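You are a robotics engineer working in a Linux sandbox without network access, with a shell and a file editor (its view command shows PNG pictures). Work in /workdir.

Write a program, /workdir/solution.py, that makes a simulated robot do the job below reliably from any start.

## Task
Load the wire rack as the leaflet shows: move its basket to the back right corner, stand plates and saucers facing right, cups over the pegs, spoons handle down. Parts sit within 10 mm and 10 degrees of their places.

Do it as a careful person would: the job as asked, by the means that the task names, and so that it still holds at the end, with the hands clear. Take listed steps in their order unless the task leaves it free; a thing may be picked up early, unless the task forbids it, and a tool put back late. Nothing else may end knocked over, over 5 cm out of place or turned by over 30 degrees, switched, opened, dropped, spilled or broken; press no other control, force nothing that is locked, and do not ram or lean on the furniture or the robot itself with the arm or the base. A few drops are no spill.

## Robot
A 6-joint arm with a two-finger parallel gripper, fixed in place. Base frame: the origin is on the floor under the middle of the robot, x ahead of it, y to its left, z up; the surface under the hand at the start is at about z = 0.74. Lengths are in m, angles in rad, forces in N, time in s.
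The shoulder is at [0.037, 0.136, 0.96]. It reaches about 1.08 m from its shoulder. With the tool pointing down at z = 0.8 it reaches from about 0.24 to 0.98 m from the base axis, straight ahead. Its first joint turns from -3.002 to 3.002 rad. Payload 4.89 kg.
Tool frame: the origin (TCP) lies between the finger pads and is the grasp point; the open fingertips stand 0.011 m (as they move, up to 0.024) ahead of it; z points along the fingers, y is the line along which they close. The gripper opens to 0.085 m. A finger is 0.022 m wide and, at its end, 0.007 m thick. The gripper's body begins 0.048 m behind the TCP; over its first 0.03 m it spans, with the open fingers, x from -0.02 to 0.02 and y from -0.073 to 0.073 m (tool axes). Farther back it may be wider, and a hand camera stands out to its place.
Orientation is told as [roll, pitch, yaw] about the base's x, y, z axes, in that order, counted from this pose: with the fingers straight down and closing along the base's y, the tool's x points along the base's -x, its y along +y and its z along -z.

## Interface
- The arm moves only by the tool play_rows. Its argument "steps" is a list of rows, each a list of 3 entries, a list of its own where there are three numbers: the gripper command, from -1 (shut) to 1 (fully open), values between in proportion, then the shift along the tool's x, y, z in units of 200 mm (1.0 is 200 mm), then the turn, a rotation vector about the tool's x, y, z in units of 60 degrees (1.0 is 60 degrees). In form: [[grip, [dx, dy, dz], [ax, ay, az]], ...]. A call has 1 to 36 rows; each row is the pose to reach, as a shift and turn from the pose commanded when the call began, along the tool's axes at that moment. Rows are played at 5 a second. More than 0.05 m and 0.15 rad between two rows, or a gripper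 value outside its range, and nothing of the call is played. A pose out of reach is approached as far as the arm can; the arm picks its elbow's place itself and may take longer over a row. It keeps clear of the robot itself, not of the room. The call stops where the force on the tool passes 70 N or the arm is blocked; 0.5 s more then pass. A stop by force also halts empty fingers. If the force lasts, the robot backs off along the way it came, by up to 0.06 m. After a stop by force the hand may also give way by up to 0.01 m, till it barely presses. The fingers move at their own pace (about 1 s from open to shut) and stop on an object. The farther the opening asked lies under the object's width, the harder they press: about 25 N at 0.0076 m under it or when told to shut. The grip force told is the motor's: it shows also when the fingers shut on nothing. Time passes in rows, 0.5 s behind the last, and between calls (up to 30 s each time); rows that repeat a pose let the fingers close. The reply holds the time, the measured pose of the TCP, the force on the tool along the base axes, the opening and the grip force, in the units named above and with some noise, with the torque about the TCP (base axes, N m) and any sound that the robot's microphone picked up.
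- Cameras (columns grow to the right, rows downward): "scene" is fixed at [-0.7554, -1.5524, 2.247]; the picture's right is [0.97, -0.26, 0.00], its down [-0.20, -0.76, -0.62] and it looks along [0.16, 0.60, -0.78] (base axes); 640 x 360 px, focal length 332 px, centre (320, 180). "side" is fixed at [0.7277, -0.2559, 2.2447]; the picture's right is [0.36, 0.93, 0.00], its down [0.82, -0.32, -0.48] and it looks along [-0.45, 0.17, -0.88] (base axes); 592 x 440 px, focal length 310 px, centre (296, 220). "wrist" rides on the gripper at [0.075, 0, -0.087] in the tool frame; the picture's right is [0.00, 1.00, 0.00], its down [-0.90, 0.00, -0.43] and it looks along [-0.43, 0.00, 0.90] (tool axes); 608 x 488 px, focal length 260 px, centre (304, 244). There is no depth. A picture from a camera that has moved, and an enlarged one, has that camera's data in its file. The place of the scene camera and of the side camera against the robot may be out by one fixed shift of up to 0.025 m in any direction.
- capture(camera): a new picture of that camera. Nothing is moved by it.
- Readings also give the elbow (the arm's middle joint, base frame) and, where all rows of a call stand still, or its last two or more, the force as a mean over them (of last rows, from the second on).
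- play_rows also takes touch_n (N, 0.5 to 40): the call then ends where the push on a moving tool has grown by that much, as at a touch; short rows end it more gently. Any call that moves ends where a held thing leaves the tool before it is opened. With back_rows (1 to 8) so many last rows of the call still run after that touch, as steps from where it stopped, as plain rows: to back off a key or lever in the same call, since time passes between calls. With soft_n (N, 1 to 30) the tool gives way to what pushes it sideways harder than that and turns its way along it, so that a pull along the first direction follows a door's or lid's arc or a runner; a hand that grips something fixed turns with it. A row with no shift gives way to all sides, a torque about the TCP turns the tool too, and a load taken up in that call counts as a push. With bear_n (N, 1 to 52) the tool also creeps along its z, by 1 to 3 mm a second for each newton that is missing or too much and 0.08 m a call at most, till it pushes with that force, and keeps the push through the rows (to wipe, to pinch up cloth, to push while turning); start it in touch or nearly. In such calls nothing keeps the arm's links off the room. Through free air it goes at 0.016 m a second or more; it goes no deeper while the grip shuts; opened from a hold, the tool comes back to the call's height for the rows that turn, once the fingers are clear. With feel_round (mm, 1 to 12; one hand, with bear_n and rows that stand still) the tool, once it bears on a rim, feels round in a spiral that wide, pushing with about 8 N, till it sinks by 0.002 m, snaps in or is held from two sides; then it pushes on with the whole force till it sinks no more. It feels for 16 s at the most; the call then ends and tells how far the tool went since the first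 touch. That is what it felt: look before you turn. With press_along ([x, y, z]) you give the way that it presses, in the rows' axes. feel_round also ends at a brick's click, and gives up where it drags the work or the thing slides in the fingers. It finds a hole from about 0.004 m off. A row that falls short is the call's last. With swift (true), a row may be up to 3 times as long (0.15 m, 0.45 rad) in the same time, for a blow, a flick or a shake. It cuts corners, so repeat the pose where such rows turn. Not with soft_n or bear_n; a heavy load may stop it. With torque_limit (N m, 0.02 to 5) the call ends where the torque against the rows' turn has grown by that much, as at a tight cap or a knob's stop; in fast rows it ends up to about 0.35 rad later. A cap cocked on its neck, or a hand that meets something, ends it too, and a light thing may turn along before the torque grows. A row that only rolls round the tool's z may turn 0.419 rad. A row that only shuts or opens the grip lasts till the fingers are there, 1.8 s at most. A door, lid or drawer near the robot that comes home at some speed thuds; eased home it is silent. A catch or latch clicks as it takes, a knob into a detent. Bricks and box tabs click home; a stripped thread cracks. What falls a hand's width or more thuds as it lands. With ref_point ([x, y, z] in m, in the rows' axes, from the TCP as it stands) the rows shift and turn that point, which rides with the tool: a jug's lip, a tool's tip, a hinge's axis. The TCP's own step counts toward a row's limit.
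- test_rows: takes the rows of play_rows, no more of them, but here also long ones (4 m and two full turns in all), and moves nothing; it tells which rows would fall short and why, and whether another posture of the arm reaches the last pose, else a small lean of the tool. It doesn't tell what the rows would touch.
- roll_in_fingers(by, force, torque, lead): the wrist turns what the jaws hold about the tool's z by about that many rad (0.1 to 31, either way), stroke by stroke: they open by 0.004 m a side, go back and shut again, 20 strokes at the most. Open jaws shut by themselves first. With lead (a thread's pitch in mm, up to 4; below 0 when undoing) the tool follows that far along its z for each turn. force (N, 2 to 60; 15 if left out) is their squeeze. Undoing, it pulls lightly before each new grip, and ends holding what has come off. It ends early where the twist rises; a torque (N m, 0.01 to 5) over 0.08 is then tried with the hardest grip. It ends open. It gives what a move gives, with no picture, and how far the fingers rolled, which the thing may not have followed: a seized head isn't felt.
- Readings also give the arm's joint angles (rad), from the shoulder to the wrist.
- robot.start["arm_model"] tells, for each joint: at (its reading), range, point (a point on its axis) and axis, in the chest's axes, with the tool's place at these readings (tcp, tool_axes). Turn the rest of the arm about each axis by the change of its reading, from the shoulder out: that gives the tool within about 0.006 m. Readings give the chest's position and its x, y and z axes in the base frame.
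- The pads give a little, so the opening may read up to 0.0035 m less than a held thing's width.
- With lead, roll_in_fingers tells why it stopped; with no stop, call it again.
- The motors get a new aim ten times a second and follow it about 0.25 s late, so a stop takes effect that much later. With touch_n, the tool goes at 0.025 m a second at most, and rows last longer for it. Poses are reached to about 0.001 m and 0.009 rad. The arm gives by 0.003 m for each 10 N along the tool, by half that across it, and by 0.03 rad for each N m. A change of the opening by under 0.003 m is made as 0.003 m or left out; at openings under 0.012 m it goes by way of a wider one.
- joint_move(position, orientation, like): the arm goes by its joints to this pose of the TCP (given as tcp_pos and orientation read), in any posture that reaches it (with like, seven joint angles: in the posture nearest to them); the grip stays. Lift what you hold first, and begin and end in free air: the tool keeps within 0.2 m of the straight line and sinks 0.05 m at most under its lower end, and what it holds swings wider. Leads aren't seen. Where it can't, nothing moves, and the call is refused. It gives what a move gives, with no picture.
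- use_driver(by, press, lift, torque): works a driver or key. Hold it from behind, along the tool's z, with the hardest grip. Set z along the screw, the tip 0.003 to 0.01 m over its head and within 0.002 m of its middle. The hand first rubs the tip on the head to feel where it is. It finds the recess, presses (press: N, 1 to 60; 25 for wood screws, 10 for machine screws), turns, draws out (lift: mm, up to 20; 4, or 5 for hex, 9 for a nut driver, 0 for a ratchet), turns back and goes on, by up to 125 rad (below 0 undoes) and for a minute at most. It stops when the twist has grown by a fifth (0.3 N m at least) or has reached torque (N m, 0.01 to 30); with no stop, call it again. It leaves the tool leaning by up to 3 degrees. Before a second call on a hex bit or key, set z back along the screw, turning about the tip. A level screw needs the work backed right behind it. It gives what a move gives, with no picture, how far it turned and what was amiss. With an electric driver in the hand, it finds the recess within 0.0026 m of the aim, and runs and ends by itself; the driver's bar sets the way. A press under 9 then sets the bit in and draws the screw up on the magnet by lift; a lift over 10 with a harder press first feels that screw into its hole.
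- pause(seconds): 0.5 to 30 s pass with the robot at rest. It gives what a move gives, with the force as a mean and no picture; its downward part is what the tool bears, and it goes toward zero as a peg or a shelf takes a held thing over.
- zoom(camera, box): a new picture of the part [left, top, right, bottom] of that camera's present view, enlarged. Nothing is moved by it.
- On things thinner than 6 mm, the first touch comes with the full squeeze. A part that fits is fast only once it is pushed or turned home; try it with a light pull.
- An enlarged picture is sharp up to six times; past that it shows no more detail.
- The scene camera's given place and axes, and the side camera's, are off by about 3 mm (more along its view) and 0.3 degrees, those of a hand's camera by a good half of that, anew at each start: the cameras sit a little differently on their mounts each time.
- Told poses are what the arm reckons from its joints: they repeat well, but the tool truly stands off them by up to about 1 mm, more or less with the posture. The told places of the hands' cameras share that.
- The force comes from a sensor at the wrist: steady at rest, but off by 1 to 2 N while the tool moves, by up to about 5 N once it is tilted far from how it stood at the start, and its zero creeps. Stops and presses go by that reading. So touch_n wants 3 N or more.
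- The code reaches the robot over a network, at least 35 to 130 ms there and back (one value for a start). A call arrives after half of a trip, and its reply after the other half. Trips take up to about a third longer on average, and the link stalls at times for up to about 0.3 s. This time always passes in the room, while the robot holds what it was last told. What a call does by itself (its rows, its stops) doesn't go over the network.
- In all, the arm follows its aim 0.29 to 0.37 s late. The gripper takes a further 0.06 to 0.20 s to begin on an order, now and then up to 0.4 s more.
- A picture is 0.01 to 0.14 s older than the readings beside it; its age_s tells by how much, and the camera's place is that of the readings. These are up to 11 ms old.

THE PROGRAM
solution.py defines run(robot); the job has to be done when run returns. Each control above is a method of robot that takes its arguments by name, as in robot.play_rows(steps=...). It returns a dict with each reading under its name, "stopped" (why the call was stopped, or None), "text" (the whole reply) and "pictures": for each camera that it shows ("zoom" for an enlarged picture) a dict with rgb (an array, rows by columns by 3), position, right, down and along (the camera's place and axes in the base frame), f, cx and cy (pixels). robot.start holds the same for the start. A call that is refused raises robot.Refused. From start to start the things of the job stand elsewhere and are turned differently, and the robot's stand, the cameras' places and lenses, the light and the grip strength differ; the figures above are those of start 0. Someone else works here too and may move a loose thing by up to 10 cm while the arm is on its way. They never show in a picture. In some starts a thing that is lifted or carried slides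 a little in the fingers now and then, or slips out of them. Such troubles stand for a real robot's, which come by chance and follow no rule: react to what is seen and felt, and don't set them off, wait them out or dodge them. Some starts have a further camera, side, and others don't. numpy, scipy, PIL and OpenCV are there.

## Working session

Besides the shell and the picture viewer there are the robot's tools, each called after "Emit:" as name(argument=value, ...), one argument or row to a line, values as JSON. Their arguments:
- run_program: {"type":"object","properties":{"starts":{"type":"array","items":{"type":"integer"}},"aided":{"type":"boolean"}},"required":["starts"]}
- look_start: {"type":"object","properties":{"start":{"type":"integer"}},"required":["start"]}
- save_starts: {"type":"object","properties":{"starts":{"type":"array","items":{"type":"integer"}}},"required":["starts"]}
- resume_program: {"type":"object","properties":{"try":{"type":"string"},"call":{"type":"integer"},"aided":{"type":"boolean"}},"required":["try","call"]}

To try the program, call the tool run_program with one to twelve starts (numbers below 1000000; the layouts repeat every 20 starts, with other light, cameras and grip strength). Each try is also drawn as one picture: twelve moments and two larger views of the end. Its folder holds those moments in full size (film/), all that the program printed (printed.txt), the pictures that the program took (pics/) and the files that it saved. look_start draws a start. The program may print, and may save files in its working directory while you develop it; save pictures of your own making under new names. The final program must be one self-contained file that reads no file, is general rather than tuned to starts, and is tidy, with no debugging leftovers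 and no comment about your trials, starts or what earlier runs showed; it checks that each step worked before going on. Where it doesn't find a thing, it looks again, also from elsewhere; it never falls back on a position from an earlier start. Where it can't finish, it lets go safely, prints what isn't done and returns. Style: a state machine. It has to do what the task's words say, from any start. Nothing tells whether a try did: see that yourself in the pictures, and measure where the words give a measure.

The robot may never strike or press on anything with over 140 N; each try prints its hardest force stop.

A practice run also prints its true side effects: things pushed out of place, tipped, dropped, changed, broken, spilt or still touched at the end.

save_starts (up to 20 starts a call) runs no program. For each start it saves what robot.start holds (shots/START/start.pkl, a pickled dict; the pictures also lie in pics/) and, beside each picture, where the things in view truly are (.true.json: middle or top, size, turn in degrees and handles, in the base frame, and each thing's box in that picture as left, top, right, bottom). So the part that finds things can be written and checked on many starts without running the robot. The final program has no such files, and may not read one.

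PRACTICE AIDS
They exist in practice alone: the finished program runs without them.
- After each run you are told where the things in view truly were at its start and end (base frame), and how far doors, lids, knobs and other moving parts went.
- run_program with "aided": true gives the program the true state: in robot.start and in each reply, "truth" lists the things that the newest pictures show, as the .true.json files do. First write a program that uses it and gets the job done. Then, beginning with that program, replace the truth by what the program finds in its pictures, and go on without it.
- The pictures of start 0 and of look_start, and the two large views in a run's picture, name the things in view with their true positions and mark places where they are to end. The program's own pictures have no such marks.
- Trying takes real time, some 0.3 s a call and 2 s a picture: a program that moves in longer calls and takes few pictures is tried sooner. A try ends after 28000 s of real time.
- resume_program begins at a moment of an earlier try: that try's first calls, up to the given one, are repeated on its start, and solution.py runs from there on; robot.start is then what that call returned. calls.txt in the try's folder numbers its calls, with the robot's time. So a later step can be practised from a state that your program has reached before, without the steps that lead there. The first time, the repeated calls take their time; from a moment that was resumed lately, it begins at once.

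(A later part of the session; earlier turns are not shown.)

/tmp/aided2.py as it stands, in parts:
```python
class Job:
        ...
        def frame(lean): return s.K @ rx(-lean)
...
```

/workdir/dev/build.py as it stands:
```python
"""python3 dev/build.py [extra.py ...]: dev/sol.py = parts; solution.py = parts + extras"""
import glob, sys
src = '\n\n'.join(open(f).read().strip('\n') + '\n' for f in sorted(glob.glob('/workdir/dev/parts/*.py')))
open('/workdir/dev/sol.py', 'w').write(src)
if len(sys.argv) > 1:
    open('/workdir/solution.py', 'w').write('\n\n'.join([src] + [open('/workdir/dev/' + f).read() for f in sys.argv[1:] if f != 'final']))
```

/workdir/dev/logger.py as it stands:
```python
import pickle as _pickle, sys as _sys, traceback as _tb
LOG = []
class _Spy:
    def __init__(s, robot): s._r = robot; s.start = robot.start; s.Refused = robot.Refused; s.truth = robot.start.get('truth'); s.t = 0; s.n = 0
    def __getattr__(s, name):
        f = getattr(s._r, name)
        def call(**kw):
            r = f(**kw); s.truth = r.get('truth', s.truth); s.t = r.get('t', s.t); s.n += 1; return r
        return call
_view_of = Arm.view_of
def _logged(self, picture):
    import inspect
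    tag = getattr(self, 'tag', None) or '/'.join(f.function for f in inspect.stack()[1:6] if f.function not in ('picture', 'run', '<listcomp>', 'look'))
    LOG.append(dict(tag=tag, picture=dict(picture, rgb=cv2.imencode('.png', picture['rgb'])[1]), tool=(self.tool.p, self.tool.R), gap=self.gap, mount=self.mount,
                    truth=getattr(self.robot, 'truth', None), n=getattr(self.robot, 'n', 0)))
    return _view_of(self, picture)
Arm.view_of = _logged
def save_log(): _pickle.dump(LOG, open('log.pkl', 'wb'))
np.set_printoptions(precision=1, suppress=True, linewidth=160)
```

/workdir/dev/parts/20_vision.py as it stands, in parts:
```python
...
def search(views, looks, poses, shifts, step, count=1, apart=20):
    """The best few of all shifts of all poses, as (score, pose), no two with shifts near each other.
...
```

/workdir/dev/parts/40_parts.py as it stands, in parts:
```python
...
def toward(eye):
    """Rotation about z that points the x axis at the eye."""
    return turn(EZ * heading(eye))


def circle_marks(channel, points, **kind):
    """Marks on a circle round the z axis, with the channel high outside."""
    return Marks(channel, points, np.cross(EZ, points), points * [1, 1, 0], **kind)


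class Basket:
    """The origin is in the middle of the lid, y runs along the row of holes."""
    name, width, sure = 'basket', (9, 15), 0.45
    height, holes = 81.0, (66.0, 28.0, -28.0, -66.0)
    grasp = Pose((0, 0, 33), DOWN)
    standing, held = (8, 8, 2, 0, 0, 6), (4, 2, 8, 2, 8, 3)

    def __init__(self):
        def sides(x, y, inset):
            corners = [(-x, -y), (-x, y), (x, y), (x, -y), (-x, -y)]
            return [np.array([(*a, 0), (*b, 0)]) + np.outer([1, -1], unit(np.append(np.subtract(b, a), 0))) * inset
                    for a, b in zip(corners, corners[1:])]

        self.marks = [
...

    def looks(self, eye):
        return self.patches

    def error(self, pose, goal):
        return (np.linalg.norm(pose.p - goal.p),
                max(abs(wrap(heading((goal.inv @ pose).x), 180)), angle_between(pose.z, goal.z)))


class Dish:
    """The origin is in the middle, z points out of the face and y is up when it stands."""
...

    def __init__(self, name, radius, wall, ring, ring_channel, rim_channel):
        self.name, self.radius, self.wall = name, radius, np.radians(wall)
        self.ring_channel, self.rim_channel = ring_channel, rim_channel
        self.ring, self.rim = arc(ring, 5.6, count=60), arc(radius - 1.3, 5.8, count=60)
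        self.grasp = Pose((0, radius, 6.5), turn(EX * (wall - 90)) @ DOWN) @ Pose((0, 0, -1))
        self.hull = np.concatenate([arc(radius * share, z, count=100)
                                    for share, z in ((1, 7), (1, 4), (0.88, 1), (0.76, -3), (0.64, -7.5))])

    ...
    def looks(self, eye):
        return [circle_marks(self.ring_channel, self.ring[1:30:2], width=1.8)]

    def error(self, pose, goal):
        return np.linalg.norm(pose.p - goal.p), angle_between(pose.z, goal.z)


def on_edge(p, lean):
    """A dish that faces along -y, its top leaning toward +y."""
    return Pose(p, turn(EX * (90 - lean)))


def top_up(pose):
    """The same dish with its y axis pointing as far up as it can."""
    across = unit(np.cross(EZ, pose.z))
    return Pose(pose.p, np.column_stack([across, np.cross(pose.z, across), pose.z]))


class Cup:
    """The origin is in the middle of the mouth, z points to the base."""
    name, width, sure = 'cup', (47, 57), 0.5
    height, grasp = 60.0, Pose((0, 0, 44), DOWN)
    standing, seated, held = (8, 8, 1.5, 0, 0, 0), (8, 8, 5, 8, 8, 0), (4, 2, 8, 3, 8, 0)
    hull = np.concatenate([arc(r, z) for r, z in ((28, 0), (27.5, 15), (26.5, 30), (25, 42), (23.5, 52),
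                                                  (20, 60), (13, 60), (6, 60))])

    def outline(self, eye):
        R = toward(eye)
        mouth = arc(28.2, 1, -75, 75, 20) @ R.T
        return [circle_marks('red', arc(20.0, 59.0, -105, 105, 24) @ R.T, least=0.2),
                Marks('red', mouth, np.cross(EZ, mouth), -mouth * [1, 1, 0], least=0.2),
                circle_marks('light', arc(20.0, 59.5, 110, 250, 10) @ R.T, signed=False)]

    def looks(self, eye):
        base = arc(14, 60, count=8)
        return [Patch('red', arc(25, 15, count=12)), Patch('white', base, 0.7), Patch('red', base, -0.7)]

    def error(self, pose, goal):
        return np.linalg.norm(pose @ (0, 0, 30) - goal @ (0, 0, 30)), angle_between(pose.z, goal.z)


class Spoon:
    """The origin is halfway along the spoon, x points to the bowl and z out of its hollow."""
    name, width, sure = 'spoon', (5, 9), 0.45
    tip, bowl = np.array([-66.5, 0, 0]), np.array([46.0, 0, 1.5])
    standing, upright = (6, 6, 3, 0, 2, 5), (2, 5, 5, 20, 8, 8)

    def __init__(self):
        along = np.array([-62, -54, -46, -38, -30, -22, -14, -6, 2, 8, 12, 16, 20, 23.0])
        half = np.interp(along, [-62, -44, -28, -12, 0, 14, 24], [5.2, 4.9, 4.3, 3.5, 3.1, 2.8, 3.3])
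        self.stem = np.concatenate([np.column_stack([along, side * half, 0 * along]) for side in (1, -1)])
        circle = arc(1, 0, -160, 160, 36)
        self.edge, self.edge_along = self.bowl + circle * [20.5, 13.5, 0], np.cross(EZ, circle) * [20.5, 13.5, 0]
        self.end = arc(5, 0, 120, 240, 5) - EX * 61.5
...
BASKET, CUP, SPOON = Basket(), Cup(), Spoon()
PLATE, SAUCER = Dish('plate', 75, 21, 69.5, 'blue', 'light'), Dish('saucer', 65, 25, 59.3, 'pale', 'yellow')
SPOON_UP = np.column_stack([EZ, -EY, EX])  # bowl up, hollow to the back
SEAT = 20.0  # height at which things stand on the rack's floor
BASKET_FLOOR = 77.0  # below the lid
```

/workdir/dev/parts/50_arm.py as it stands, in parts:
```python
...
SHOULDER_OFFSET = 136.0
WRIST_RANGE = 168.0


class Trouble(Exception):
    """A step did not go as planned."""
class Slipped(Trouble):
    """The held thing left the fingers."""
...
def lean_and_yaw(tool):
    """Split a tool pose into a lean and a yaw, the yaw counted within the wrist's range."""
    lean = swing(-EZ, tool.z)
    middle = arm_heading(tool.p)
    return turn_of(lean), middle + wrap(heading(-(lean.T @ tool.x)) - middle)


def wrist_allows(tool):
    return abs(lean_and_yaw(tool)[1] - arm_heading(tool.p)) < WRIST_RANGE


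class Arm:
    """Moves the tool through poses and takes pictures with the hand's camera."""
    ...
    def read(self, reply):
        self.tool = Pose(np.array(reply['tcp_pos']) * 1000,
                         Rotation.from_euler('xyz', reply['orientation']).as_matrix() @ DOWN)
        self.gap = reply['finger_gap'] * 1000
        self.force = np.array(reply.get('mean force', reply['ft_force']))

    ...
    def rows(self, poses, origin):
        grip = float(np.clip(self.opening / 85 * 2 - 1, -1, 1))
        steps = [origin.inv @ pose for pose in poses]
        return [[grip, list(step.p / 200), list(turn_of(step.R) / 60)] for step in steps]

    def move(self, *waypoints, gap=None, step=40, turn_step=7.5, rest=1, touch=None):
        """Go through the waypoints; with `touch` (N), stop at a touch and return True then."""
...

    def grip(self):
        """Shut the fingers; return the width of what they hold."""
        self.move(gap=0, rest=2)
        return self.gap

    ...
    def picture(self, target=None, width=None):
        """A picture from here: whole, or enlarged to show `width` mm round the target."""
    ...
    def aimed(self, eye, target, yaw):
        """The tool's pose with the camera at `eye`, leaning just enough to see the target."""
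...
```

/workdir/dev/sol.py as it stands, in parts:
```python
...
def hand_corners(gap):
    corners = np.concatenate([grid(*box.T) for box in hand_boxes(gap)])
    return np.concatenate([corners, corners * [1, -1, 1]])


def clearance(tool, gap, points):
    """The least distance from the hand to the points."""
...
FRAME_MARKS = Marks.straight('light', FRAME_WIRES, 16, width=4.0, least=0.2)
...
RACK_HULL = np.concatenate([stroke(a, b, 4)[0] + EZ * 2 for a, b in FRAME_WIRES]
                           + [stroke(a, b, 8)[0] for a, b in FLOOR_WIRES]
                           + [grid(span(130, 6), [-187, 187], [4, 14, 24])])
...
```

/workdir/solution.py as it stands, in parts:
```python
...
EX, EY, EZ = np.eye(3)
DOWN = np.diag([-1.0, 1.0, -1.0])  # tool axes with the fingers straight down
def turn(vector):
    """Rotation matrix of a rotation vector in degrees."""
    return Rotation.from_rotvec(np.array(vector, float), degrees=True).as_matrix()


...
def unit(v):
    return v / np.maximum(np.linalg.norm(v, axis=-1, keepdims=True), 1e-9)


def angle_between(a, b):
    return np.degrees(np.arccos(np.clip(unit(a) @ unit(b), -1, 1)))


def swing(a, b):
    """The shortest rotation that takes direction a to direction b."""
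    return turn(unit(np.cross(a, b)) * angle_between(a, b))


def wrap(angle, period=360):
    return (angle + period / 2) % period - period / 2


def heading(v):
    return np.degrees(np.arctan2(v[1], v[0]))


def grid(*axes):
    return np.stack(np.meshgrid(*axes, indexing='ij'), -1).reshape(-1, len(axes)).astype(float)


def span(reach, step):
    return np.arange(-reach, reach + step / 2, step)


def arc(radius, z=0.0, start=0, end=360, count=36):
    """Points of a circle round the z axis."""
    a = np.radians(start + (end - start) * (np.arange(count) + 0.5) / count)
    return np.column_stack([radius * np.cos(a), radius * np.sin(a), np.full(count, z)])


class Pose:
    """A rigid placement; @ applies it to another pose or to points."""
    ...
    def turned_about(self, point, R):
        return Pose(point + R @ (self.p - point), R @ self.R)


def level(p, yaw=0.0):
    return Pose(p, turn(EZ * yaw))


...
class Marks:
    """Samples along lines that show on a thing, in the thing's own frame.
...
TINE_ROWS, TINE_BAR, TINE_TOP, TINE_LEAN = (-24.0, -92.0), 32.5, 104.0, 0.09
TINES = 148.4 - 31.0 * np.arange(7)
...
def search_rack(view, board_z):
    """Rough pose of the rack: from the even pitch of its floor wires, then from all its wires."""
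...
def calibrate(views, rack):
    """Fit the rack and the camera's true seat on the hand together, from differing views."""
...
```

View /tmp/m.png

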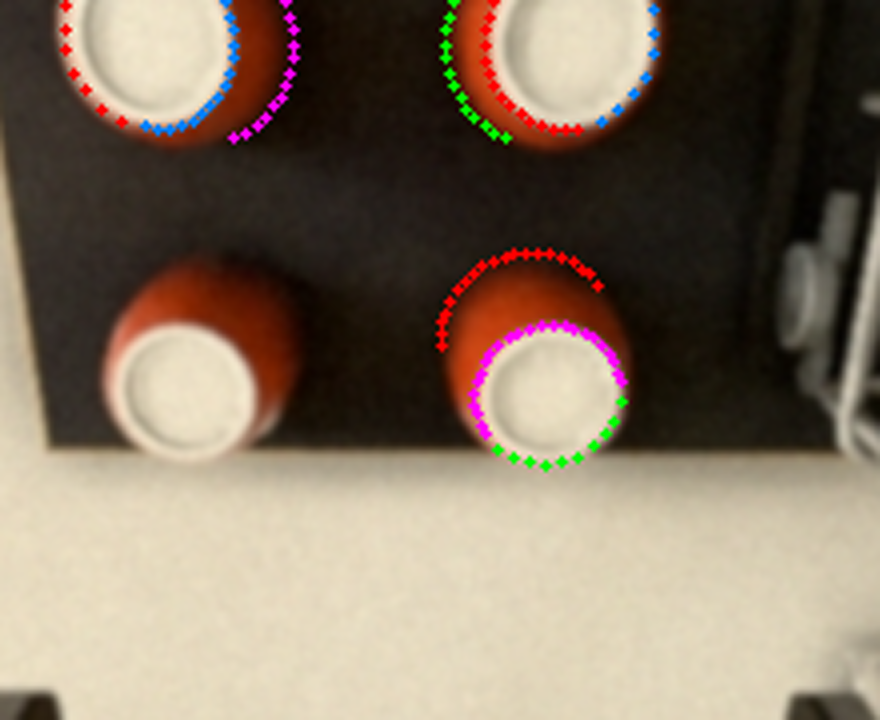

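```bash
cd /workdir && python3 - <<'E'
p=open('/workdir/dev/parts/40_parts.py').read()
a=p.index("        R = toward(eye)\n"); b=p.index("    def looks(self, eye):\n        base = arc(14")
p=p[:a]+"""        R = toward(eye)
        return [circle_marks('light', arc(20.0, 59.3, -110, 110, 28) @ R.T, side=-1, least=0.2),
                circle_marks('light', arc(20.0, 59.5, 110, 250, 12) @ R.T, signed=False),
                circle_marks('red', arc(28.2, 1, -70, 70, 12) @ R.T, side=-1, least=0.2)]

"""+p[b:]
p=p.replace('''def circle_marks(channel, points, **kind):
    """Marks on a circle round the z axis, with the channel high outside."""
    return Marks(channel, points, np.cross(EZ, points), points * [1, 1, 0], **kind)''','''def circle_marks(channel, points, side=1, **kind):
    """Marks on a circle round the z axis, with the channel high outside (side 1) or inside (-1)."""
    return Marks(channel, points, np.cross(EZ, points), side * points * [1, 1, 0], **kind)''')
p=p.replace("standing, seated, held = (8, 8, 1.5, 0, 0, 0)","standing, seated, held = (8, 8, 0, 0, 0, 0)")
p=p.replace("standing, upright = (6, 6, 3, 0, 2, 5), (2, 5, 5, 20, 8, 8)","standing, lying, upright = (6, 6, 0, 0, 0, 5), (6, 6, 4, 0, 4, 5), (2, 6, 6, 25, 8, 8)")
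p=p.replace("standing, held = (8, 8, 2, 0, 0, 6)","standing, held = (8, 8, 1, 0, 0, 6)")
open('/workdir/dev/parts/40_parts.py','w').write(p)
a=open('/workdir/dev/parts/50_arm.py').read()
a=a.replace('''    def grip(self):''','''    def weigh(self):
        """The force on the tool at rest."""
        self.read(self.robot.pause(seconds=0.5))
        return self.force

    def feel(self, goal, step, free):
        """Go toward the goal till something holds the tool back; return whether something did.

        `free` is the force on the tool in free air. A touch counts if its push lasts at rest, or
        if it comes again at the same spot.
        """
        last = None
        for _ in range(10):
            if not self.move(goal, step=step, touch=TOUCH):
                return False
            again = last is not None and np.linalg.norm(self.tool.p - last) < 1
            if np.linalg.norm(self.weigh() - free) > 2 or again:
                return True
            last = self.tool.p
        raise Trouble('the hand keeps brushing something')

    def reaches(self, *waypoints):
        reply = self.robot.test_rows(steps=self.rows(waypoints, self.tool))
        print('TEST', reply['text'][:200])
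        return True

    def grip(self):''').replace("WRIST_RANGE = 168.0","WRIST_RANGE = 168.0\nTOUCH = 3.5  # N")
open('/workdir/dev/parts/50_arm.py','w').write(a)
E
cat > dev/parts/60_skills.py <<'E'
# ---------------------------------------------------------------- finding and handling

TABLE_Z = 740.0
BOARD = 22.0  # thickness of the board under the rack
SAFE = 188.0  # height that clears all that stands in or beside the rack


class Place:
    """Where the leaflet wants one part, and what is known to be there."""

    def __init__(self, label, skill, where):
        self.label, self.skill, self.where = label, skill, where
        self.thing, self.good, self.failures = None, False, 0


class Bench:
    """The arm, the rack and the things round it."""

    def __init__(self, robot):
        self.arm = Arm(robot)
        self.rack, self.places, self.loose = None, [], {}
        self.held = None  # the part in the hand and its pose in the tool's frame

    @property
    def yaw(self):
        return heading(self.rack.x)

    def obstacles(self, but=None):
        """Points on all that is known to stand about, except the thing at the pose `but`."""
        things = [(place.skill.part, place.thing) for place in self.places if place.thing]
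        things += [(part, pose) for part, poses in self.loose.items() for pose in poses]
        return np.concatenate([self.rack @ RACK_HULL] + [
            pose @ part.hull for part, pose in things if but is None or np.linalg.norm(pose.p - but.p) > 15])

    def roomiest(self, tools, gap, but=None, enough=8):
        """The first of the tool poses with enough room round the hand, else the one with the most."""
        points = self.obstacles(but)
        tools = [tool for tool in tools if wrist_allows(tool)]
        rooms = [min(clearance(tool, gap, points), clearance(tool + EZ * 20, gap, points), enough) for tool in tools]
        if max(rooms, default=0) < 0.5:
            raise Trouble('there is no room for the hand')
        return tools[int(np.argmax(rooms))]

    def raised(self, tool):
        """The pose lifted till the hand and its load are over everything."""
        points = hand_corners(self.arm.gap)
        if self.held:
            points = np.concatenate([points, self.held[1] @ self.held[0].hull])
        return tool + EZ * max(self.rack.p[2] + SAFE - (tool @ points)[:, 2].min(), 0)

    def travel(self, tool, gap=None):
        """Go up, over and down to a pose."""
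        start, end = self.raised(self.arm.tool), self.raised(tool)
        if angle_between(start.z, end.z) > 30:
            start, end = start + EZ * 20, end + EZ * 20
        if self.held:
            self.arm.move(start, end, tool, step=25, turn_step=6)
        else:
            self.arm.move(start, rest=0)
            self.arm.move(end, tool, gap=gap)

    def look(self, eye, target, width=None, yaw=0):
        """A picture from `eye` of `target`, both in the rack's frame."""
        eye, target = self.rack @ eye, self.rack @ target
        self.travel(self.arm.aimed(eye, target, self.yaw + yaw))
        return self.arm.picture(target, width)

    def survey(self):
        """Find the rack, and learn from it how the camera sits on the hand."""
        arm, bearing = self.arm, heading(self.arm.tool.p)
        arm.move(arm.tool + EZ * max(TABLE_Z + 400 - arm.tool.p[2], 0), rest=0)
        for angle, reach in ((bearing / 2, 430), (bearing, 480), (0, 520), (-30, 430), (35, 400)):
            way = level((0, 0, TABLE_Z), angle)
            arm.move(arm.aimed(way @ (reach, 0, 590), way @ (reach + 250, 0, 0), angle), gap=85)
            self.rack, agreement = search_rack(arm.picture(), TABLE_Z + BOARD)
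            if agreement < 0.28 or not 400 < np.hypot(*self.rack.p[:2]) < 900:
                continue
            views = [self.look(eye, (0, eye[1] * -0.2, 20), yaw=yaw) for eye, yaw in (
                ((0, 70, 330), -90), ((-50, 230, 340), 0), ((-60, 0, 350), 0), ((-50, -230, 330), 0), ((0, -70, 330), 90))]
            self.rack, arm.mount = calibrate(views, self.rack)
            if fit(views, lambda eye: [FRAME_MARKS], self.rack, (1, 1, 0, 0, 0, 1))[1] > 0.2:
                return
        self.rack = None
        raise Trouble('the rack is not to be seen')

    def follow_rack(self, view):
        """Take up a small shift of the rack."""
        pose, agreement = fit([view], rack_outline, self.rack, (2, 2, 0, 0, 0, 0.5), (5, 3, 2, 1.5))
        if agreement > 0.15:
            self.rack = pose


class Skill:
    """How one kind of part is found, picked, put in its place and checked there."""
    gap, hover, tolerance = 0.0, 40.0, (5.0, 6.0)

    def __init__(self, bench, part):
        self.bench, self.arm, self.part = bench, bench.arm, part

    def goal(self, place):
        return self.bench.rack @ place.where

    def is_good(self, place):
        shift, angle = self.part.error(place.thing, self.goal(place))
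        return shift < self.tolerance[0] and angle < self.tolerance[1]

    def scan(self, views, poses, reach, step, count, apart):
        """Search round poses that are given in the rack's frame."""
        rack = self.bench.rack
        shifts = grid(span(reach[0], step), span(reach[1], step), [0]) @ rack.R.T
        return search(views, self.part.looks, [rack @ pose for pose in poses], shifts, step, count, apart)

    def confirmed(self, views, found, least, slack=None):
        """Those of the found poses that score well and whose outline fits, made exact."""
        fits = [fit(views, self.part.outline, pose, slack or self.part.standing, (6, 4, 2.5, 1.5))
                for score, pose in found if score > least]
        return [pose for pose, agreement in fits if agreement > self.part.sure]

    def sight(self, pose):
        """A close picture of the thing."""
        return self.arm.picture(pose @ self.part.hull.mean(0), np.ptp(self.part.hull, axis=0).max() + 30)

    def pick(self, pose):
        """Hover over the thing till it is seen where it is expected, then grip it."""
        arm = self.arm
        for look in range(4):
            tool = self.grasp(pose)
            over = tool - tool.z * self.hover
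            if look and angle_between(tool.x, arm.tool.x) < 20:
                arm.move(over, step=15)
            else:
                self.bench.travel(over - tool.z * 30, self.gap)
                arm.move(over, step=15, rest=3)
            before = pose
            pose, agreement = fit([self.sight(pose)], self.part.outline, pose, self.part.standing, (6, 4, 2.5, 1.5))
            if agreement < self.part.sure:
                raise Trouble('it is no longer where it was seen')
            if np.linalg.norm(pose.p - before.p) < 3:
                break
        else:
            raise Trouble('it does not keep still')
        self.take(pose, tool + (self.grasp(pose).p - tool.p))

    def take(self, pose, tool):
        arm = self.arm
        arm.move(tool - tool.z * self.hover, step=10)
        if arm.feel(tool, 5, arm.weigh()) and np.linalg.norm(arm.tool.p - tool.p) > 3:
            raise Trouble('the fingers met something on their way down')
        arm.grip()
        self.bench.held = self.part, arm.tool.inv @ pose
        self.check_grip()

    def check_grip(self):
        if not self.part.width[0] < self.arm.gap < self.part.width[1]:
            raise Slipped('the fingers do not hold it as they should')

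    def in_hand(self):
        """Look how the thing sits in the fingers; return its pose in the tool's frame."""
        self.check_grip()
        tool = self.arm.tool
        pose = tool @ self.bench.held[1]
        views = [self.sight(pose)]
        shifts = grid(span(6, 1.5), [0], np.arange(-3, 20, 1.5)) @ tool.R.T
        pose = search(views, self.part.outline, [pose], shifts, 1.5)[0][1]
        pose, agreement = fit(views, self.part.outline, pose, self.part.held)
        if agreement > self.part.sure:
            self.bench.held = self.part, tool.inv @ pose
        return self.bench.held[1]

    def seat(self, tool, up, early=14):
        """Lower the held thing along a line till it rests, about where the tool has this pose."""
        arm = self.arm
        free = arm.weigh()
        if not (arm.feel(tool + up * 6, 5, free) or arm.feel(tool - up * 8, 1.5, free)):
            raise Trouble('nothing took the thing up where it should rest')
        if (arm.tool.p - tool.p) @ up > early:
            raise Trouble('the thing met something on its way down')
        arm.move(arm.tool + up * 0.25 * max((arm.force - free) @ up - 1, 0))

    def release(self, gap):
        self.arm.move(gap=gap, rest=2)
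        self.bench.held = None


class BasketSkill(Skill):
    gap, tolerance = 35.0, (2.5, 2.0)

    def find(self, attempt):
        eye = [(-60, 0, 380), (-60, 150, 420), (-60, -200, 420)][attempt]
        views = [self.bench.look(eye, (0, eye[1], 0))]
        poses = [level((0, eye[1], foot + BASKET.height), yaw) for foot in (SEAT, 0) for yaw in range(-90, 90, 8)]
        return self.confirmed(views, self.scan(views, poses, (160, 220), 5, 2, 60), 1.5)

    def grasp(self, pose):
        tools = [pose @ level((0, 0, 0), yaw) @ BASKET.grasp for yaw in (0, 180)]
        return max(tools, key=lambda tool: -tool.x @ self.bench.rack.x)

    def put(self, place):
        arm, bench = self.arm, self.bench
        arm.move(arm.tool + EZ * 90, step=12)
        bench.travel(bench.raised(self.goal(place) @ BASKET.grasp))
        held = self.in_hand()
        bench.follow_rack(arm.picture())
        tools = [self.goal(place) @ level((0, 0, 0), yaw) @ held.inv for yaw in (0, 180)]
        tool = max(tools, key=lambda tool: tool.x @ arm.tool.x)
        arm.move(tool + EZ * 160, tool + EZ * 90, step=20)
        self.seat(tool, EZ)
        self.release(self.gap)

    def examine(self, place, attempt):
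        target = place.where.p
        views = [self.bench.look(target + [(-40, 0, 200), (-90, -30, 200)][attempt], target, 190)]
        poses = [place.where @ level((0, 0, 0), yaw) for yaw in span(16, 4)]
        return self.confirmed(views, self.scan(views, poses, (30, 40), 2, 1, 60), 1.3)


class DishSkill(Skill):
    gap, hover, tolerance = 24.0, 45.0, (6.5, 7.0)

    def find(self, attempt):
        y = [170, 120, 230][attempt]
        views = [self.bench.look((x, y, 300), (-30, 310, 110), 250) for x in (-130, 0)]
        poses = [on_edge((-30, 320, self.part.radius + 7.5), lean) for lean in range(-12 if attempt else 9, 24, 7)]
        found = self.confirmed(views, self.scan(views, poses, (100, 130), 2.5, 3, 20), 0.55)
        return sorted(found, key=lambda pose: pose.p @ self.bench.rack.y)

    def grasp(self, pose):
        return top_up(pose) @ self.part.grasp

    def put(self, place):
        arm, bench = self.arm, self.bench
        out = unit(top_up(arm.tool @ bench.held[1]).y + 0.6 * EZ)
        arm.move(arm.tool + out * 50, step=10, rest=0)
        arm.move(arm.tool + out * 50, step=20, rest=0)
        slot = place.where.p[1] + self.part.slot_offset
        entry = on_edge((place.where.p[0], slot, place.where.p[2] + 1), 7)
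        up = bench.rack.R @ unit(EZ + EY * TINE_LEAN)
        bench.travel(self.grasp(bench.rack @ entry) + up * 165)
        held = self.in_hand()
        bench.follow_rack(arm.picture())
        now, entry = top_up(arm.tool @ held), bench.rack @ entry
        tool = entry @ now.inv @ arm.tool
        arm.move(tool + up * 165)
        self.seat(tool, up)
        foot = arm.tool @ tool.inv @ entry @ (0, 10 - self.part.radius, 0)
        arm.move(arm.tool.turned_about(foot, turn(bench.rack.x * -4.5)) + EZ, turn_step=1.5)
        self.release(22)
        arm.move(arm.tool - arm.tool.z * 45, step=15, rest=0)

    def examine(self, place, attempt):
        target = place.where.p + EZ * 25
        views = [self.bench.look(target + (x, [-120, -70][attempt], 185), target, 170) for x in (-70, 50)]
        poses = [on_edge(place.where.p + EY * (lean - 13), lean) for lean in range(-17, 20, 5)]
        found = self.confirmed(views, self.scan(views, poses, (10, 10), 2, 2, 6), 0.5)
        return [pose for pose in found if abs((self.goal(place).inv @ pose.p)[2] - 10) < 22]


class CupSkill(Skill):
    gap, hover = 72.0, 48.0

    def find(self, attempt):
        eye = [(10, -300, 350), (-60, -300, 450), (-20, -100, 450)][attempt]
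        views = [self.bench.look(eye, (eye[0] + 50, eye[1], 0))]
        found = self.confirmed(views, self.scan(views, [Pose((20, -350, 0))], (240, 140), 3, 6, 45), 1.1)
        return sorted(found, key=lambda pose: pose.p @ (self.bench.rack.x - 2 * self.bench.rack.y))

    def tools(self, pose):
        yaws = sorted(range(-180, 180, 15), key=abs)
        return [Pose(pose.p, swing(EZ, pose.z)) @ level((0, 0, 0), self.bench.yaw + yaw) @ CUP.grasp for yaw in yaws]

    def grasp(self, pose):
        return self.bench.roomiest(self.tools(pose), self.gap, but=pose)

    def put(self, place):
        arm, bench = self.arm, self.bench
        arm.move(arm.tool + EZ * 60, step=12, rest=0)
        tool = bench.roomiest(self.tools(self.goal(place)), 62, enough=15)
        bench.travel(tool + EZ * 110)
        held = self.in_hand()
        bench.follow_rack(arm.picture())
        now = arm.tool @ held
        tool = arm.tool.turned_about(now.p, swing(now.z, EZ)) + (self.goal(place).p - now.p)
        arm.move(tool + EZ * 85, step=12)
        self.seat(tool, EZ)
        self.release(62)
        arm.move(arm.tool + EZ * 50, step=15, rest=0)

    def examine(self, place, attempt):
        target = place.where @ (0, 0, 45)
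        views = [self.bench.look(target + (x, y, 240), target, 110) for x, y in
                 [((0, -60), (-50, 10)), ((20, 40), (-60, -60))][attempt]]
        return self.confirmed(views, self.scan(views, [place.where], (35, 35), 2, 1, 45), 0.95, CUP.seated)


class SpoonSkill(Skill):
    gap, hover, tolerance = 18.0, 35.0, (5.0, 5.0)

    def goal(self, place):
        basket, rack = self.bench.places[0].thing, self.bench.rack
        basket = level(basket.p, self.bench.yaw + wrap(heading(basket.x) - heading(rack.x), 180))
        return basket @ place.where

    def find(self, attempt):
        rack = self.bench.rack
        eye, width = [((-120, -315, 290), 240), ((-40, -315, 340), None), ((-140, -250, 340), None)][attempt]
        views = [self.bench.look(eye, (eye[0] + 35, eye[1], 0), width)]
        shifts = grid(span(220, 4), span(150, 4), [0]) @ rack.R.T
        bowls = search(views, lambda eye: SPOON.bowl_patches, [rack @ Pose((0, -345, 14))], shifts, 4, 160, 3)
        poses = [level((0, 0, 0), yaw) @ Pose(-SPOON.bowl) for yaw in range(0, 360, 3)]
        found = search(views, SPOON.looks, poses, np.array([pose.p for _, pose in bowls]), 3, 6, 25)
        found = self.confirmed(views, found, 0.8)
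        return sorted(found, key=lambda pose: pose.p @ rack.y)

    def grasp(self, pose):
        neck = pose @ Pose((8, 0, 0))
        tools = [neck @ Pose(R=turn(EX * roll) @ turn(EY * 35) @ DOWN) @ Pose((0, 0, -20))
                 for roll in (0, 6, -6, 12, -12, 18, -18)]
        return self.bench.roomiest(tools, self.gap, but=pose, enough=5)

    def pick(self, pose):
        if pose.x[2] < 0.7:
            return super().pick(pose)
        rack = self.bench.rack
        up = unit(pose.x - rack.x * (pose.x @ rack.x))
        side = rack.x * np.sign(pose.z @ rack.x)
        self.hole = pose.p + pose.x * 10
        hole = min((self.goal(place).p for place in self.bench.places if place.skill is self),
                   key=lambda p: np.linalg.norm(p - pose.p))
        bowl = pose @ SPOON.bowl
        bowl += rack.x * ((hole - bowl) @ rack.x)
        straight = Pose(bowl - up * SPOON.bowl[0], np.column_stack([up, np.cross(side, up), side]))
        tool = straight @ Pose((62.5, 0, -1.5), np.column_stack([EY, -EZ, -EX]))
        self.bench.travel(tool + up * self.hover, 40)
        self.take(straight, tool)

    def put(self, place):
        if self.bench.held[1].x[2] < -0.9:
            self.stand(place)
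        else:
            self.insert(place)

    def insert(self, place):
        """Let the spoon down into its hole from the front; it comes to face the front."""
        arm, bench = self.arm, self.bench
        arm.move(arm.tool + EZ * 40, step=10, rest=0)
        goal, held = self.goal(place), bench.held[1]
        tools = []
        for yaw in (0, 8, -8, 16, 24, 32):
            tool = goal @ Pose(R=turn(EX * (180 + yaw))) @ held.inv
            lid = goal.p[2] + 10.5
            tools.append(tool + EZ * (lid + 2 - (tool @ hand_corners(14)[:8])[:, 2].min()))
        tool = bench.roomiest(tools, 14, enough=2.5)
        bench.travel(tool + EZ * 90)
        self.check_grip()
        free = arm.weigh()
        for offset in (0, 6, -6):
            aim = tool + bench.rack.x * offset
            arm.move(aim + EZ * 75, step=10)
            if not arm.feel(aim + EZ * 45, 2.5, free):
                break
            arm.move(arm.tool + EZ * 12, step=10)
        else:
            raise Trouble('the spoon does not find its hole')
        if arm.feel(aim, 5, free) and arm.tool.p[2] > aim.p[2] + 8:
            raise Trouble('the spoon does not go down into its hole')
        self.release(14)
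        arm.move(arm.tool + unit(-tool.z * [1, 1, 0]) * 14, step=5, rest=0)
        place.faces = -1

    def stand(self, place):
        """Lift the spoon a little in its hole, turn its hollow to the back and set it upright."""
        arm, held = self.arm, self.bench.held[1]
        now, goal = arm.tool @ held, self.goal(place)
        lifted = arm.tool + now.x * 30
        upright = lifted.turned_about(now.p + now.x * 30, swing(now.x, EZ))
        upright += goal.p + EZ * 30 - upright @ held.p
        tool = goal @ held.inv
        arm.move(lifted, upright, step=8, turn_step=3)
        self.check_grip()
        arm.move(tool + EZ * 30)
        free = arm.weigh()
        arm.move(tool + EZ * 10, step=5)
        if arm.feel(tool - EZ * 0.5, 1, free):
            arm.move(arm.tool + EZ * 0.3 * max(arm.force[2] - free[2], 0))
        self.release(26)
        arm.move(arm.tool + EZ * 35, step=10, rest=0)
        place.faces = 1

    def examine(self, place, attempt):
        bench, goal = self.bench, self.goal(place)
        target = bench.rack.inv @ (goal @ (40, 0, 0))
        views = [bench.look(target + offset, target, 85) for offset in
                 [((-150, -90, 160), (-170, 0, 165), (-130, 80, 175)),
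                  ((-190, -50, 160), (-110, -110, 170), (-110, 20, 180))][attempt]]
        facing = 0 if getattr(place, 'faces', 1) > 0 else 180
        poses = []
        for back, aside, twist in grid(span(12, 4), span(12, 4), span(30, 30)):
            R = turn((0, -back, aside)) @ turn(EX * (facing + twist))
            poses.append(goal @ Pose((-66.5, 0, 0)) @ Pose(R[:, 0] * 66.5 - R[:, 0] * 77 * [0, 1, 1], R))
        shifts = grid([0], span(7.5, 1.5), span(7.5, 1.5)) @ goal.R.T
        found = search(views, SPOON.top_outline, poses, shifts, 1.5, 3, 3)
        fits = [fit(views, SPOON.top_outline, pose, SPOON.upright, (2.5, 2, 1.5)) for _, pose in found]
        pose, agreement = max(fits, key=lambda item: item[1])
        return [pose] if agreement > SPOON.sure else []
E
cat > dev/parts/70_machine.py <<'E'
# ---------------------------------------------------------------- the state machine

MOST_FAILURES = 5


def leaflet(bench):
    """The places in the leaflet's order."""
    basket, cup, spoon = BasketSkill(bench, BASKET), CupSkill(bench, CUP), SpoonSkill(bench, SPOON)
    plate, saucer = DishSkill(bench, PLATE), DishSkill(bench, SAUCER)
    return (
        [Place('basket', basket, Pose((104, -85, SEAT + BASKET.height)))]
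        + [Place(f'plate {k + 1}', plate, on_edge((-58, TINES[k] - 3.5, 98), 13)) for k in range(3)]
        + [Place(f'saucer {k + 1}', saucer, on_edge((-58, TINES[k + 3] - 6, 87), 13)) for k in range(3)]
        + [Place(f'cup {k + 1}', cup, Pose((x, y, SEAT)))
           for k, (x, y) in enumerate([(85, 126), (85, 36), (5, -126), (-85, -126)])]
        + [Place(f'spoon {k + 1}', spoon, Pose((0.5, y, 66.5 - BASKET_FLOOR), SPOON_UP))
           for k, y in enumerate(BASKET.holes)])


class Loader:
    """Each state is a method that does its step and returns the next state, or None at the end."""

    def __init__(self, robot):
        self.bench = Bench(robot)
        self.arm, self.refused = self.bench.arm, robot.Refused
        self.bench.places = leaflet(self.bench)
        self.place = self.target = None
        self.inspections = 0

    def run(self):
        state = self.survey
        while state:
            try:
                state = state()
            except (Trouble, self.refused) as trouble:
                state = self.after(trouble, state)

    def after(self, trouble, state):
        """The state that follows a trouble."""
        print(f'{self.place.label if self.place else "rack"}: {trouble}')
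        if state == self.finish or self.bench.rack is None:
            return self.report
        if state == self.survey:
            return self.finish
        self.place.failures += 1
        return self.recover

    def survey(self):
        self.bench.survey()
        return self.choose

    def choose(self):
        """Take the first place that is not in order."""
        for self.place in self.bench.places:
            if not self.place.good and self.place.failures < MOST_FAILURES:
                self.target = self.place.thing
                return self.pick if self.target else self.find
        return self.inspect

    def find(self):
        skill = self.place.skill
        for attempt in range(3):
            self.bench.loose[skill.part] = found = skill.find(attempt)
            if found:
                self.target = found[0]
                return self.pick
        self.place.failures += 2
        raise Trouble('none is to be seen')

    def pick(self):
        skill = self.place.skill
        skill.pick(self.target)
        self.place.thing = None
        self.bench.loose[skill.part] = [pose for pose in self.bench.loose.get(skill.part, []) if pose is not self.target]
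        return self.put

    def put(self):
        self.place.skill.put(self.place)
        return self.check

    def examine(self, place):
        found = place.skill.examine(place, 0) or place.skill.examine(place, 1)
        place.thing = found[0] if found else None
        place.good = bool(found) and place.skill.is_good(place)

    def check(self):
        self.examine(self.place)
        self.place.failures += not self.place.good
        return self.choose

    def recover(self):
        if self.bench.held:
            self.place.skill.release(self.place.skill.gap)
        self.arm.move(self.bench.raised(self.arm.tool), step=15)
        return self.check

    def inspect(self):
        """Look everything over once more."""
        self.inspections += 1
        for self.place in self.bench.places:
            if self.place.good:
                self.examine(self.place)
        redo = any(not place.good and place.failures < MOST_FAILURES for place in self.bench.places)
        return self.choose if redo and self.inspections < 3 else self.finish

    def finish(self):
        self.arm.move(self.bench.raised(self.arm.tool) + EZ * 80)
        return self.report

    def report(self):
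        undone = [place.label for place in self.bench.places if not place.good]
        print('Not done: ' + ', '.join(undone) if undone else 'The rack is loaded.')


def run(robot):
    Loader(robot).run()
E
python3 - <<'E'
p=open('/workdir/dev/parts/40_parts.py').read()
p=p.replace("def __init__(self, name, radius, wall, ring, ring_channel, rim_channel):\n        self.name, self.radius, self.wall = name, radius, np.radians(wall)","def __init__(self, name, radius, wall, ring, ring_channel, rim_channel, slot_offset):\n        self.name, self.radius, self.wall, self.slot_offset = name, radius, np.radians(wall), slot_offset")
p=p.replace("'blue', 'light'), Dish('saucer', 65, 25, 59.3, 'pale', 'yellow')","'blue', 'light', -5.5), Dish('saucer', 65, 25, 59.3, 'pale', 'yellow', -4.0)")
open('/workdir/dev/parts/40_parts.py','w').write(p)
E
cat > dev/trace.py <<'E'
OUT = open('log.txt', 'w')
def note(*a): OUT.write(' '.join(str(x) for x in a) + '\n'); OUT.flush()
def _truth(B, name, p):
    c = [t for t in (B.arm.robot.truth or []) if name in t['name'] and 'cutlery' not in t['name']]
    if not c: return '-'
    t = min(c, key=lambda t: np.linalg.norm(np.array(t['centre']) * 1000 - p))
    return f"T{(B.rack.inv @ (np.array(t['centre']) * 1000)).round().astype(int)} y{t['yaw'] - round(B.yaw):.0f} t{t['tilt']}"
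def _centre(part, pose): return pose @ {'basket': (0, 0, -19), 'cup': (0, 0, 30), 'spoon': (0, 0, -1.5)}.get(part.name, (0, 0, 0))
def _desc(B, part, pose):
    l = B.rack.inv @ pose; c = _centre(part, pose)
    ang = {'basket': f'y{heading(l.x):.1f} t{angle_between(l.z, EZ):.1f}', 'cup': f't{angle_between(l.z, EZ):.1f}',
           'spoon': f'lean{np.degrees(l.x[:2]).round()} f{heading(l.z):.0f}' if l.x[2] > .5 else f'y{heading(l.x):.0f}'}.get(part.name, f'l{np.degrees(np.arcsin(l.z[2])):.1f} y{heading(l.z):.0f}')
    return f'{(B.rack.inv @ c).round(1)} {ang} | {_truth(B, part.name, c)}'
_fit = fit; AGREE = []
def fit(*a, **k):
    r = _fit(*a, **k); AGREE.append(round(float(r[1]), 2)); return r
def _wrap(cls, name, after):
    f = getattr(cls, name)
    def g(self, *a, **k):
        r = f(self, *a, **k); after(self, r, *a); return r
    setattr(cls, name, g)
def _agree():
    s = str(AGREE[-6:]); AGREE.clear(); return s
_wrap(Loader, 'survey', lambda s, r: note('survey', s.bench.rack.p, round(s.bench.yaw, 2), s.arm.mount, _agree()))
_wrap(Loader, 'find', lambda s, r: note(f'[{s.arm.robot.n}] {s.place.label} find', len(s.bench.loose[s.place.skill.part]), _desc(s.bench, s.place.skill.part, s.target), _agree()))
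_wrap(Skill, 'take', lambda s, r, pose, tool: note('  took', round(s.arm.gap, 1), f'yaw{lean_and_yaw(s.arm.tool)[1] - s.bench.yaw:.0f}', _desc(s.bench, s.part, pose), _agree()))
_wrap(Skill, 'in_hand', lambda s, r: note('  hand', _desc(s.bench, s.part, s.arm.tool @ r), _agree()))
_wrap(Bench, 'follow_rack', lambda s, r, v: note('  rack', s.rack.p, round(s.yaw, 2), _agree()))
_wrap(Loader, 'examine', lambda s, r, p: note(f'[{s.arm.robot.n}] {p.label} exam', 'GOOD' if p.good else 'bad', _desc(s.bench, p.skill.part, p.thing or p.skill.goal(p)) if p.thing else 'NONE ' + _truth(s.bench, p.skill.part.name, p.skill.goal(p).p), _agree()))
_wrap(Loader, 'after', lambda s, r, t, st: note(f'[{s.arm.robot.n}] TROUBLE', st.__name__, t, s.bench.rack and (s.bench.rack.inv @ s.arm.tool.p), round(s.arm.gap, 1), _agree()))
_move = Arm.move
def _mv(self, *a, **k):
    r = _move(self, *a, **k)
    if r: note('    touch', (a[-1].p - self.tool.p).round(1), self.force)
    return r
Arm.move = _mv
_feel = Arm.feel
def _fl(self, goal, step, free):
    r = _feel(self, goal, step, free)
    if r: note('    felt', self.force - free)
    return r
Arm.feel = _fl
_vo = Arm.view_of
def _vo2(self, picture):
    v = _vo(self, picture); B = globals().get('BENCH')
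    if B and B.rack: LOG[-1]['rack'] = (B.rack.p, B.rack.R); LOG[-1]['place'] = LOADER.place and LOADER.place.label
    return v
Arm.view_of = _vo2
def run(robot):
    global BENCH, LOADER
    L = LOADER = Loader(_Spy(robot)); BENCH = L.bench
    try: L.run()
    finally: save_log()
E
python3 dev/build.py logger.py trace.py && python3 -c "
import runpy; runpy.run_path('/workdir/solution.py')" && rm -f log.txt
```

```text
(no output)
```

Emit:
run_program(
  starts=[0],
  aided=true,
)

```text
start 0: the program ran to its end; ended at 1432 s after 947 calls; force stops 0; side effects: none; picture: runs/015_start0/film.png
truly, at the start (base frame, m): slotted basket middle [0.53, 0.242, 0.844], turned -90.0 degrees; tea plate middle [0.558, 0.446, 0.845], turned -90.0 degrees; tea plate middle [0.558, 0.584, 0.845], turned -90.0 degrees; tea plate middle [0.558, 0.481, 0.845], turned -90.0 degrees; small saucer middle [0.558, 0.409, 0.835], turned -90.0 degrees; small saucer middle [0.558, 0.547, 0.835], turned -90.0 degrees; small saucer middle [0.558, 0.512, 0.835], turned -90.0 degrees; demitasse cup middle [0.618, -0.08, 0.792], turned -90.0 degrees; coffee spoon middle [0.502, -0.052, 0.773], turned 0.0 degrees; demitasse cup middle [0.618, -0.18, 0.792], turned -90.0 degrees; coffee spoon middle [0.501, -0.105, 0.773], turned 0.0 degrees; demitasse cup middle [0.706, -0.08, 0.792], turned -90.0 degrees; coffee spoon middle [0.501, -0.158, 0.773], turned 0.0 degrees; demitasse cup middle [0.706, -0.18, 0.792], turned -90.0 degrees; coffee spoon middle [0.501, -0.211, 0.773], turned 0.0 degrees; small wire rack middle [0.585, 0.185, 0.814], turned -90.0 degrees
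truly, at the end (base frame, m): slotted basket middle [0.693, 0.098, 0.844], turned -89.0 degrees; tea plate middle [0.53, 0.331, 0.86], turned -93.0 degrees; tea plate middle [0.53, 0.268, 0.859], turned -88.0 degrees; tea plate middle [0.53, 0.3, 0.86], turned -88.0 degrees; small saucer middle [0.53, 0.235, 0.849], turned -98.0 degrees; small saucer middle [0.53, 0.174, 0.849], turned -89.0 degrees; small saucer middle [0.53, 0.204, 0.849], turned -95.0 degrees; demitasse cup middle [0.671, 0.309, 0.812], turned -45.0 degrees; coffee spoon middle [0.502, -0.052, 0.773], turned 0.0 degrees; demitasse cup middle [0.592, 0.059, 0.812], turned -120.0 degrees; coffee spoon middle [0.694, 0.034, 0.851], turned 110.0 degrees; demitasse cup middle [0.673, 0.221, 0.812], turned 30.0 degrees; coffee spoon middle [0.692, 0.068, 0.851], turned -74.0 degrees; demitasse cup middle [0.499, 0.054, 0.812], turned -45.0 degrees; coffee spoon middle [0.695, 0.169, 0.851], turned 29.0 degrees; small wire rack middle [0.585, 0.185, 0.814], turned -90.0 degrees
basket: none is to be seen
saucer 1: nothing took the thing up where it should rest
saucer 2: nothing took the thing up where it should rest
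saucer 3: nothing took the thing up where it should rest
cup 4: there is no room for the hand
cup 4: there is no room for the hand
spoon 2: there is no room for the hand
spoon 2: the fingers do not hold it as they should
spoon 2: the fingers met something on their way down
spoon 4: the fingers do not hold it as they should
spoon 4: the fingers do not hold it as they should
solution.py:1263: RuntimeWarning: invalid value encountered in arcsin
  'spoon': f'lean{np.degrees(l.x[:2]).round()} f{heading(l.z):.0f}' if l.x[2] > .5 else f'y{heading(l.x):.0f}'}.get(part.name, f'l{np.degrees(np.arcsin(l.z[2])):.1f} y{heading(l.z):.0f}')
spoon 3: the fingers do not hold it as they should
spoon 3: the fingers do not hold it as they should
Not done: cup 4, spoon 1, spoon 2, spoon 3, spoon 4
```

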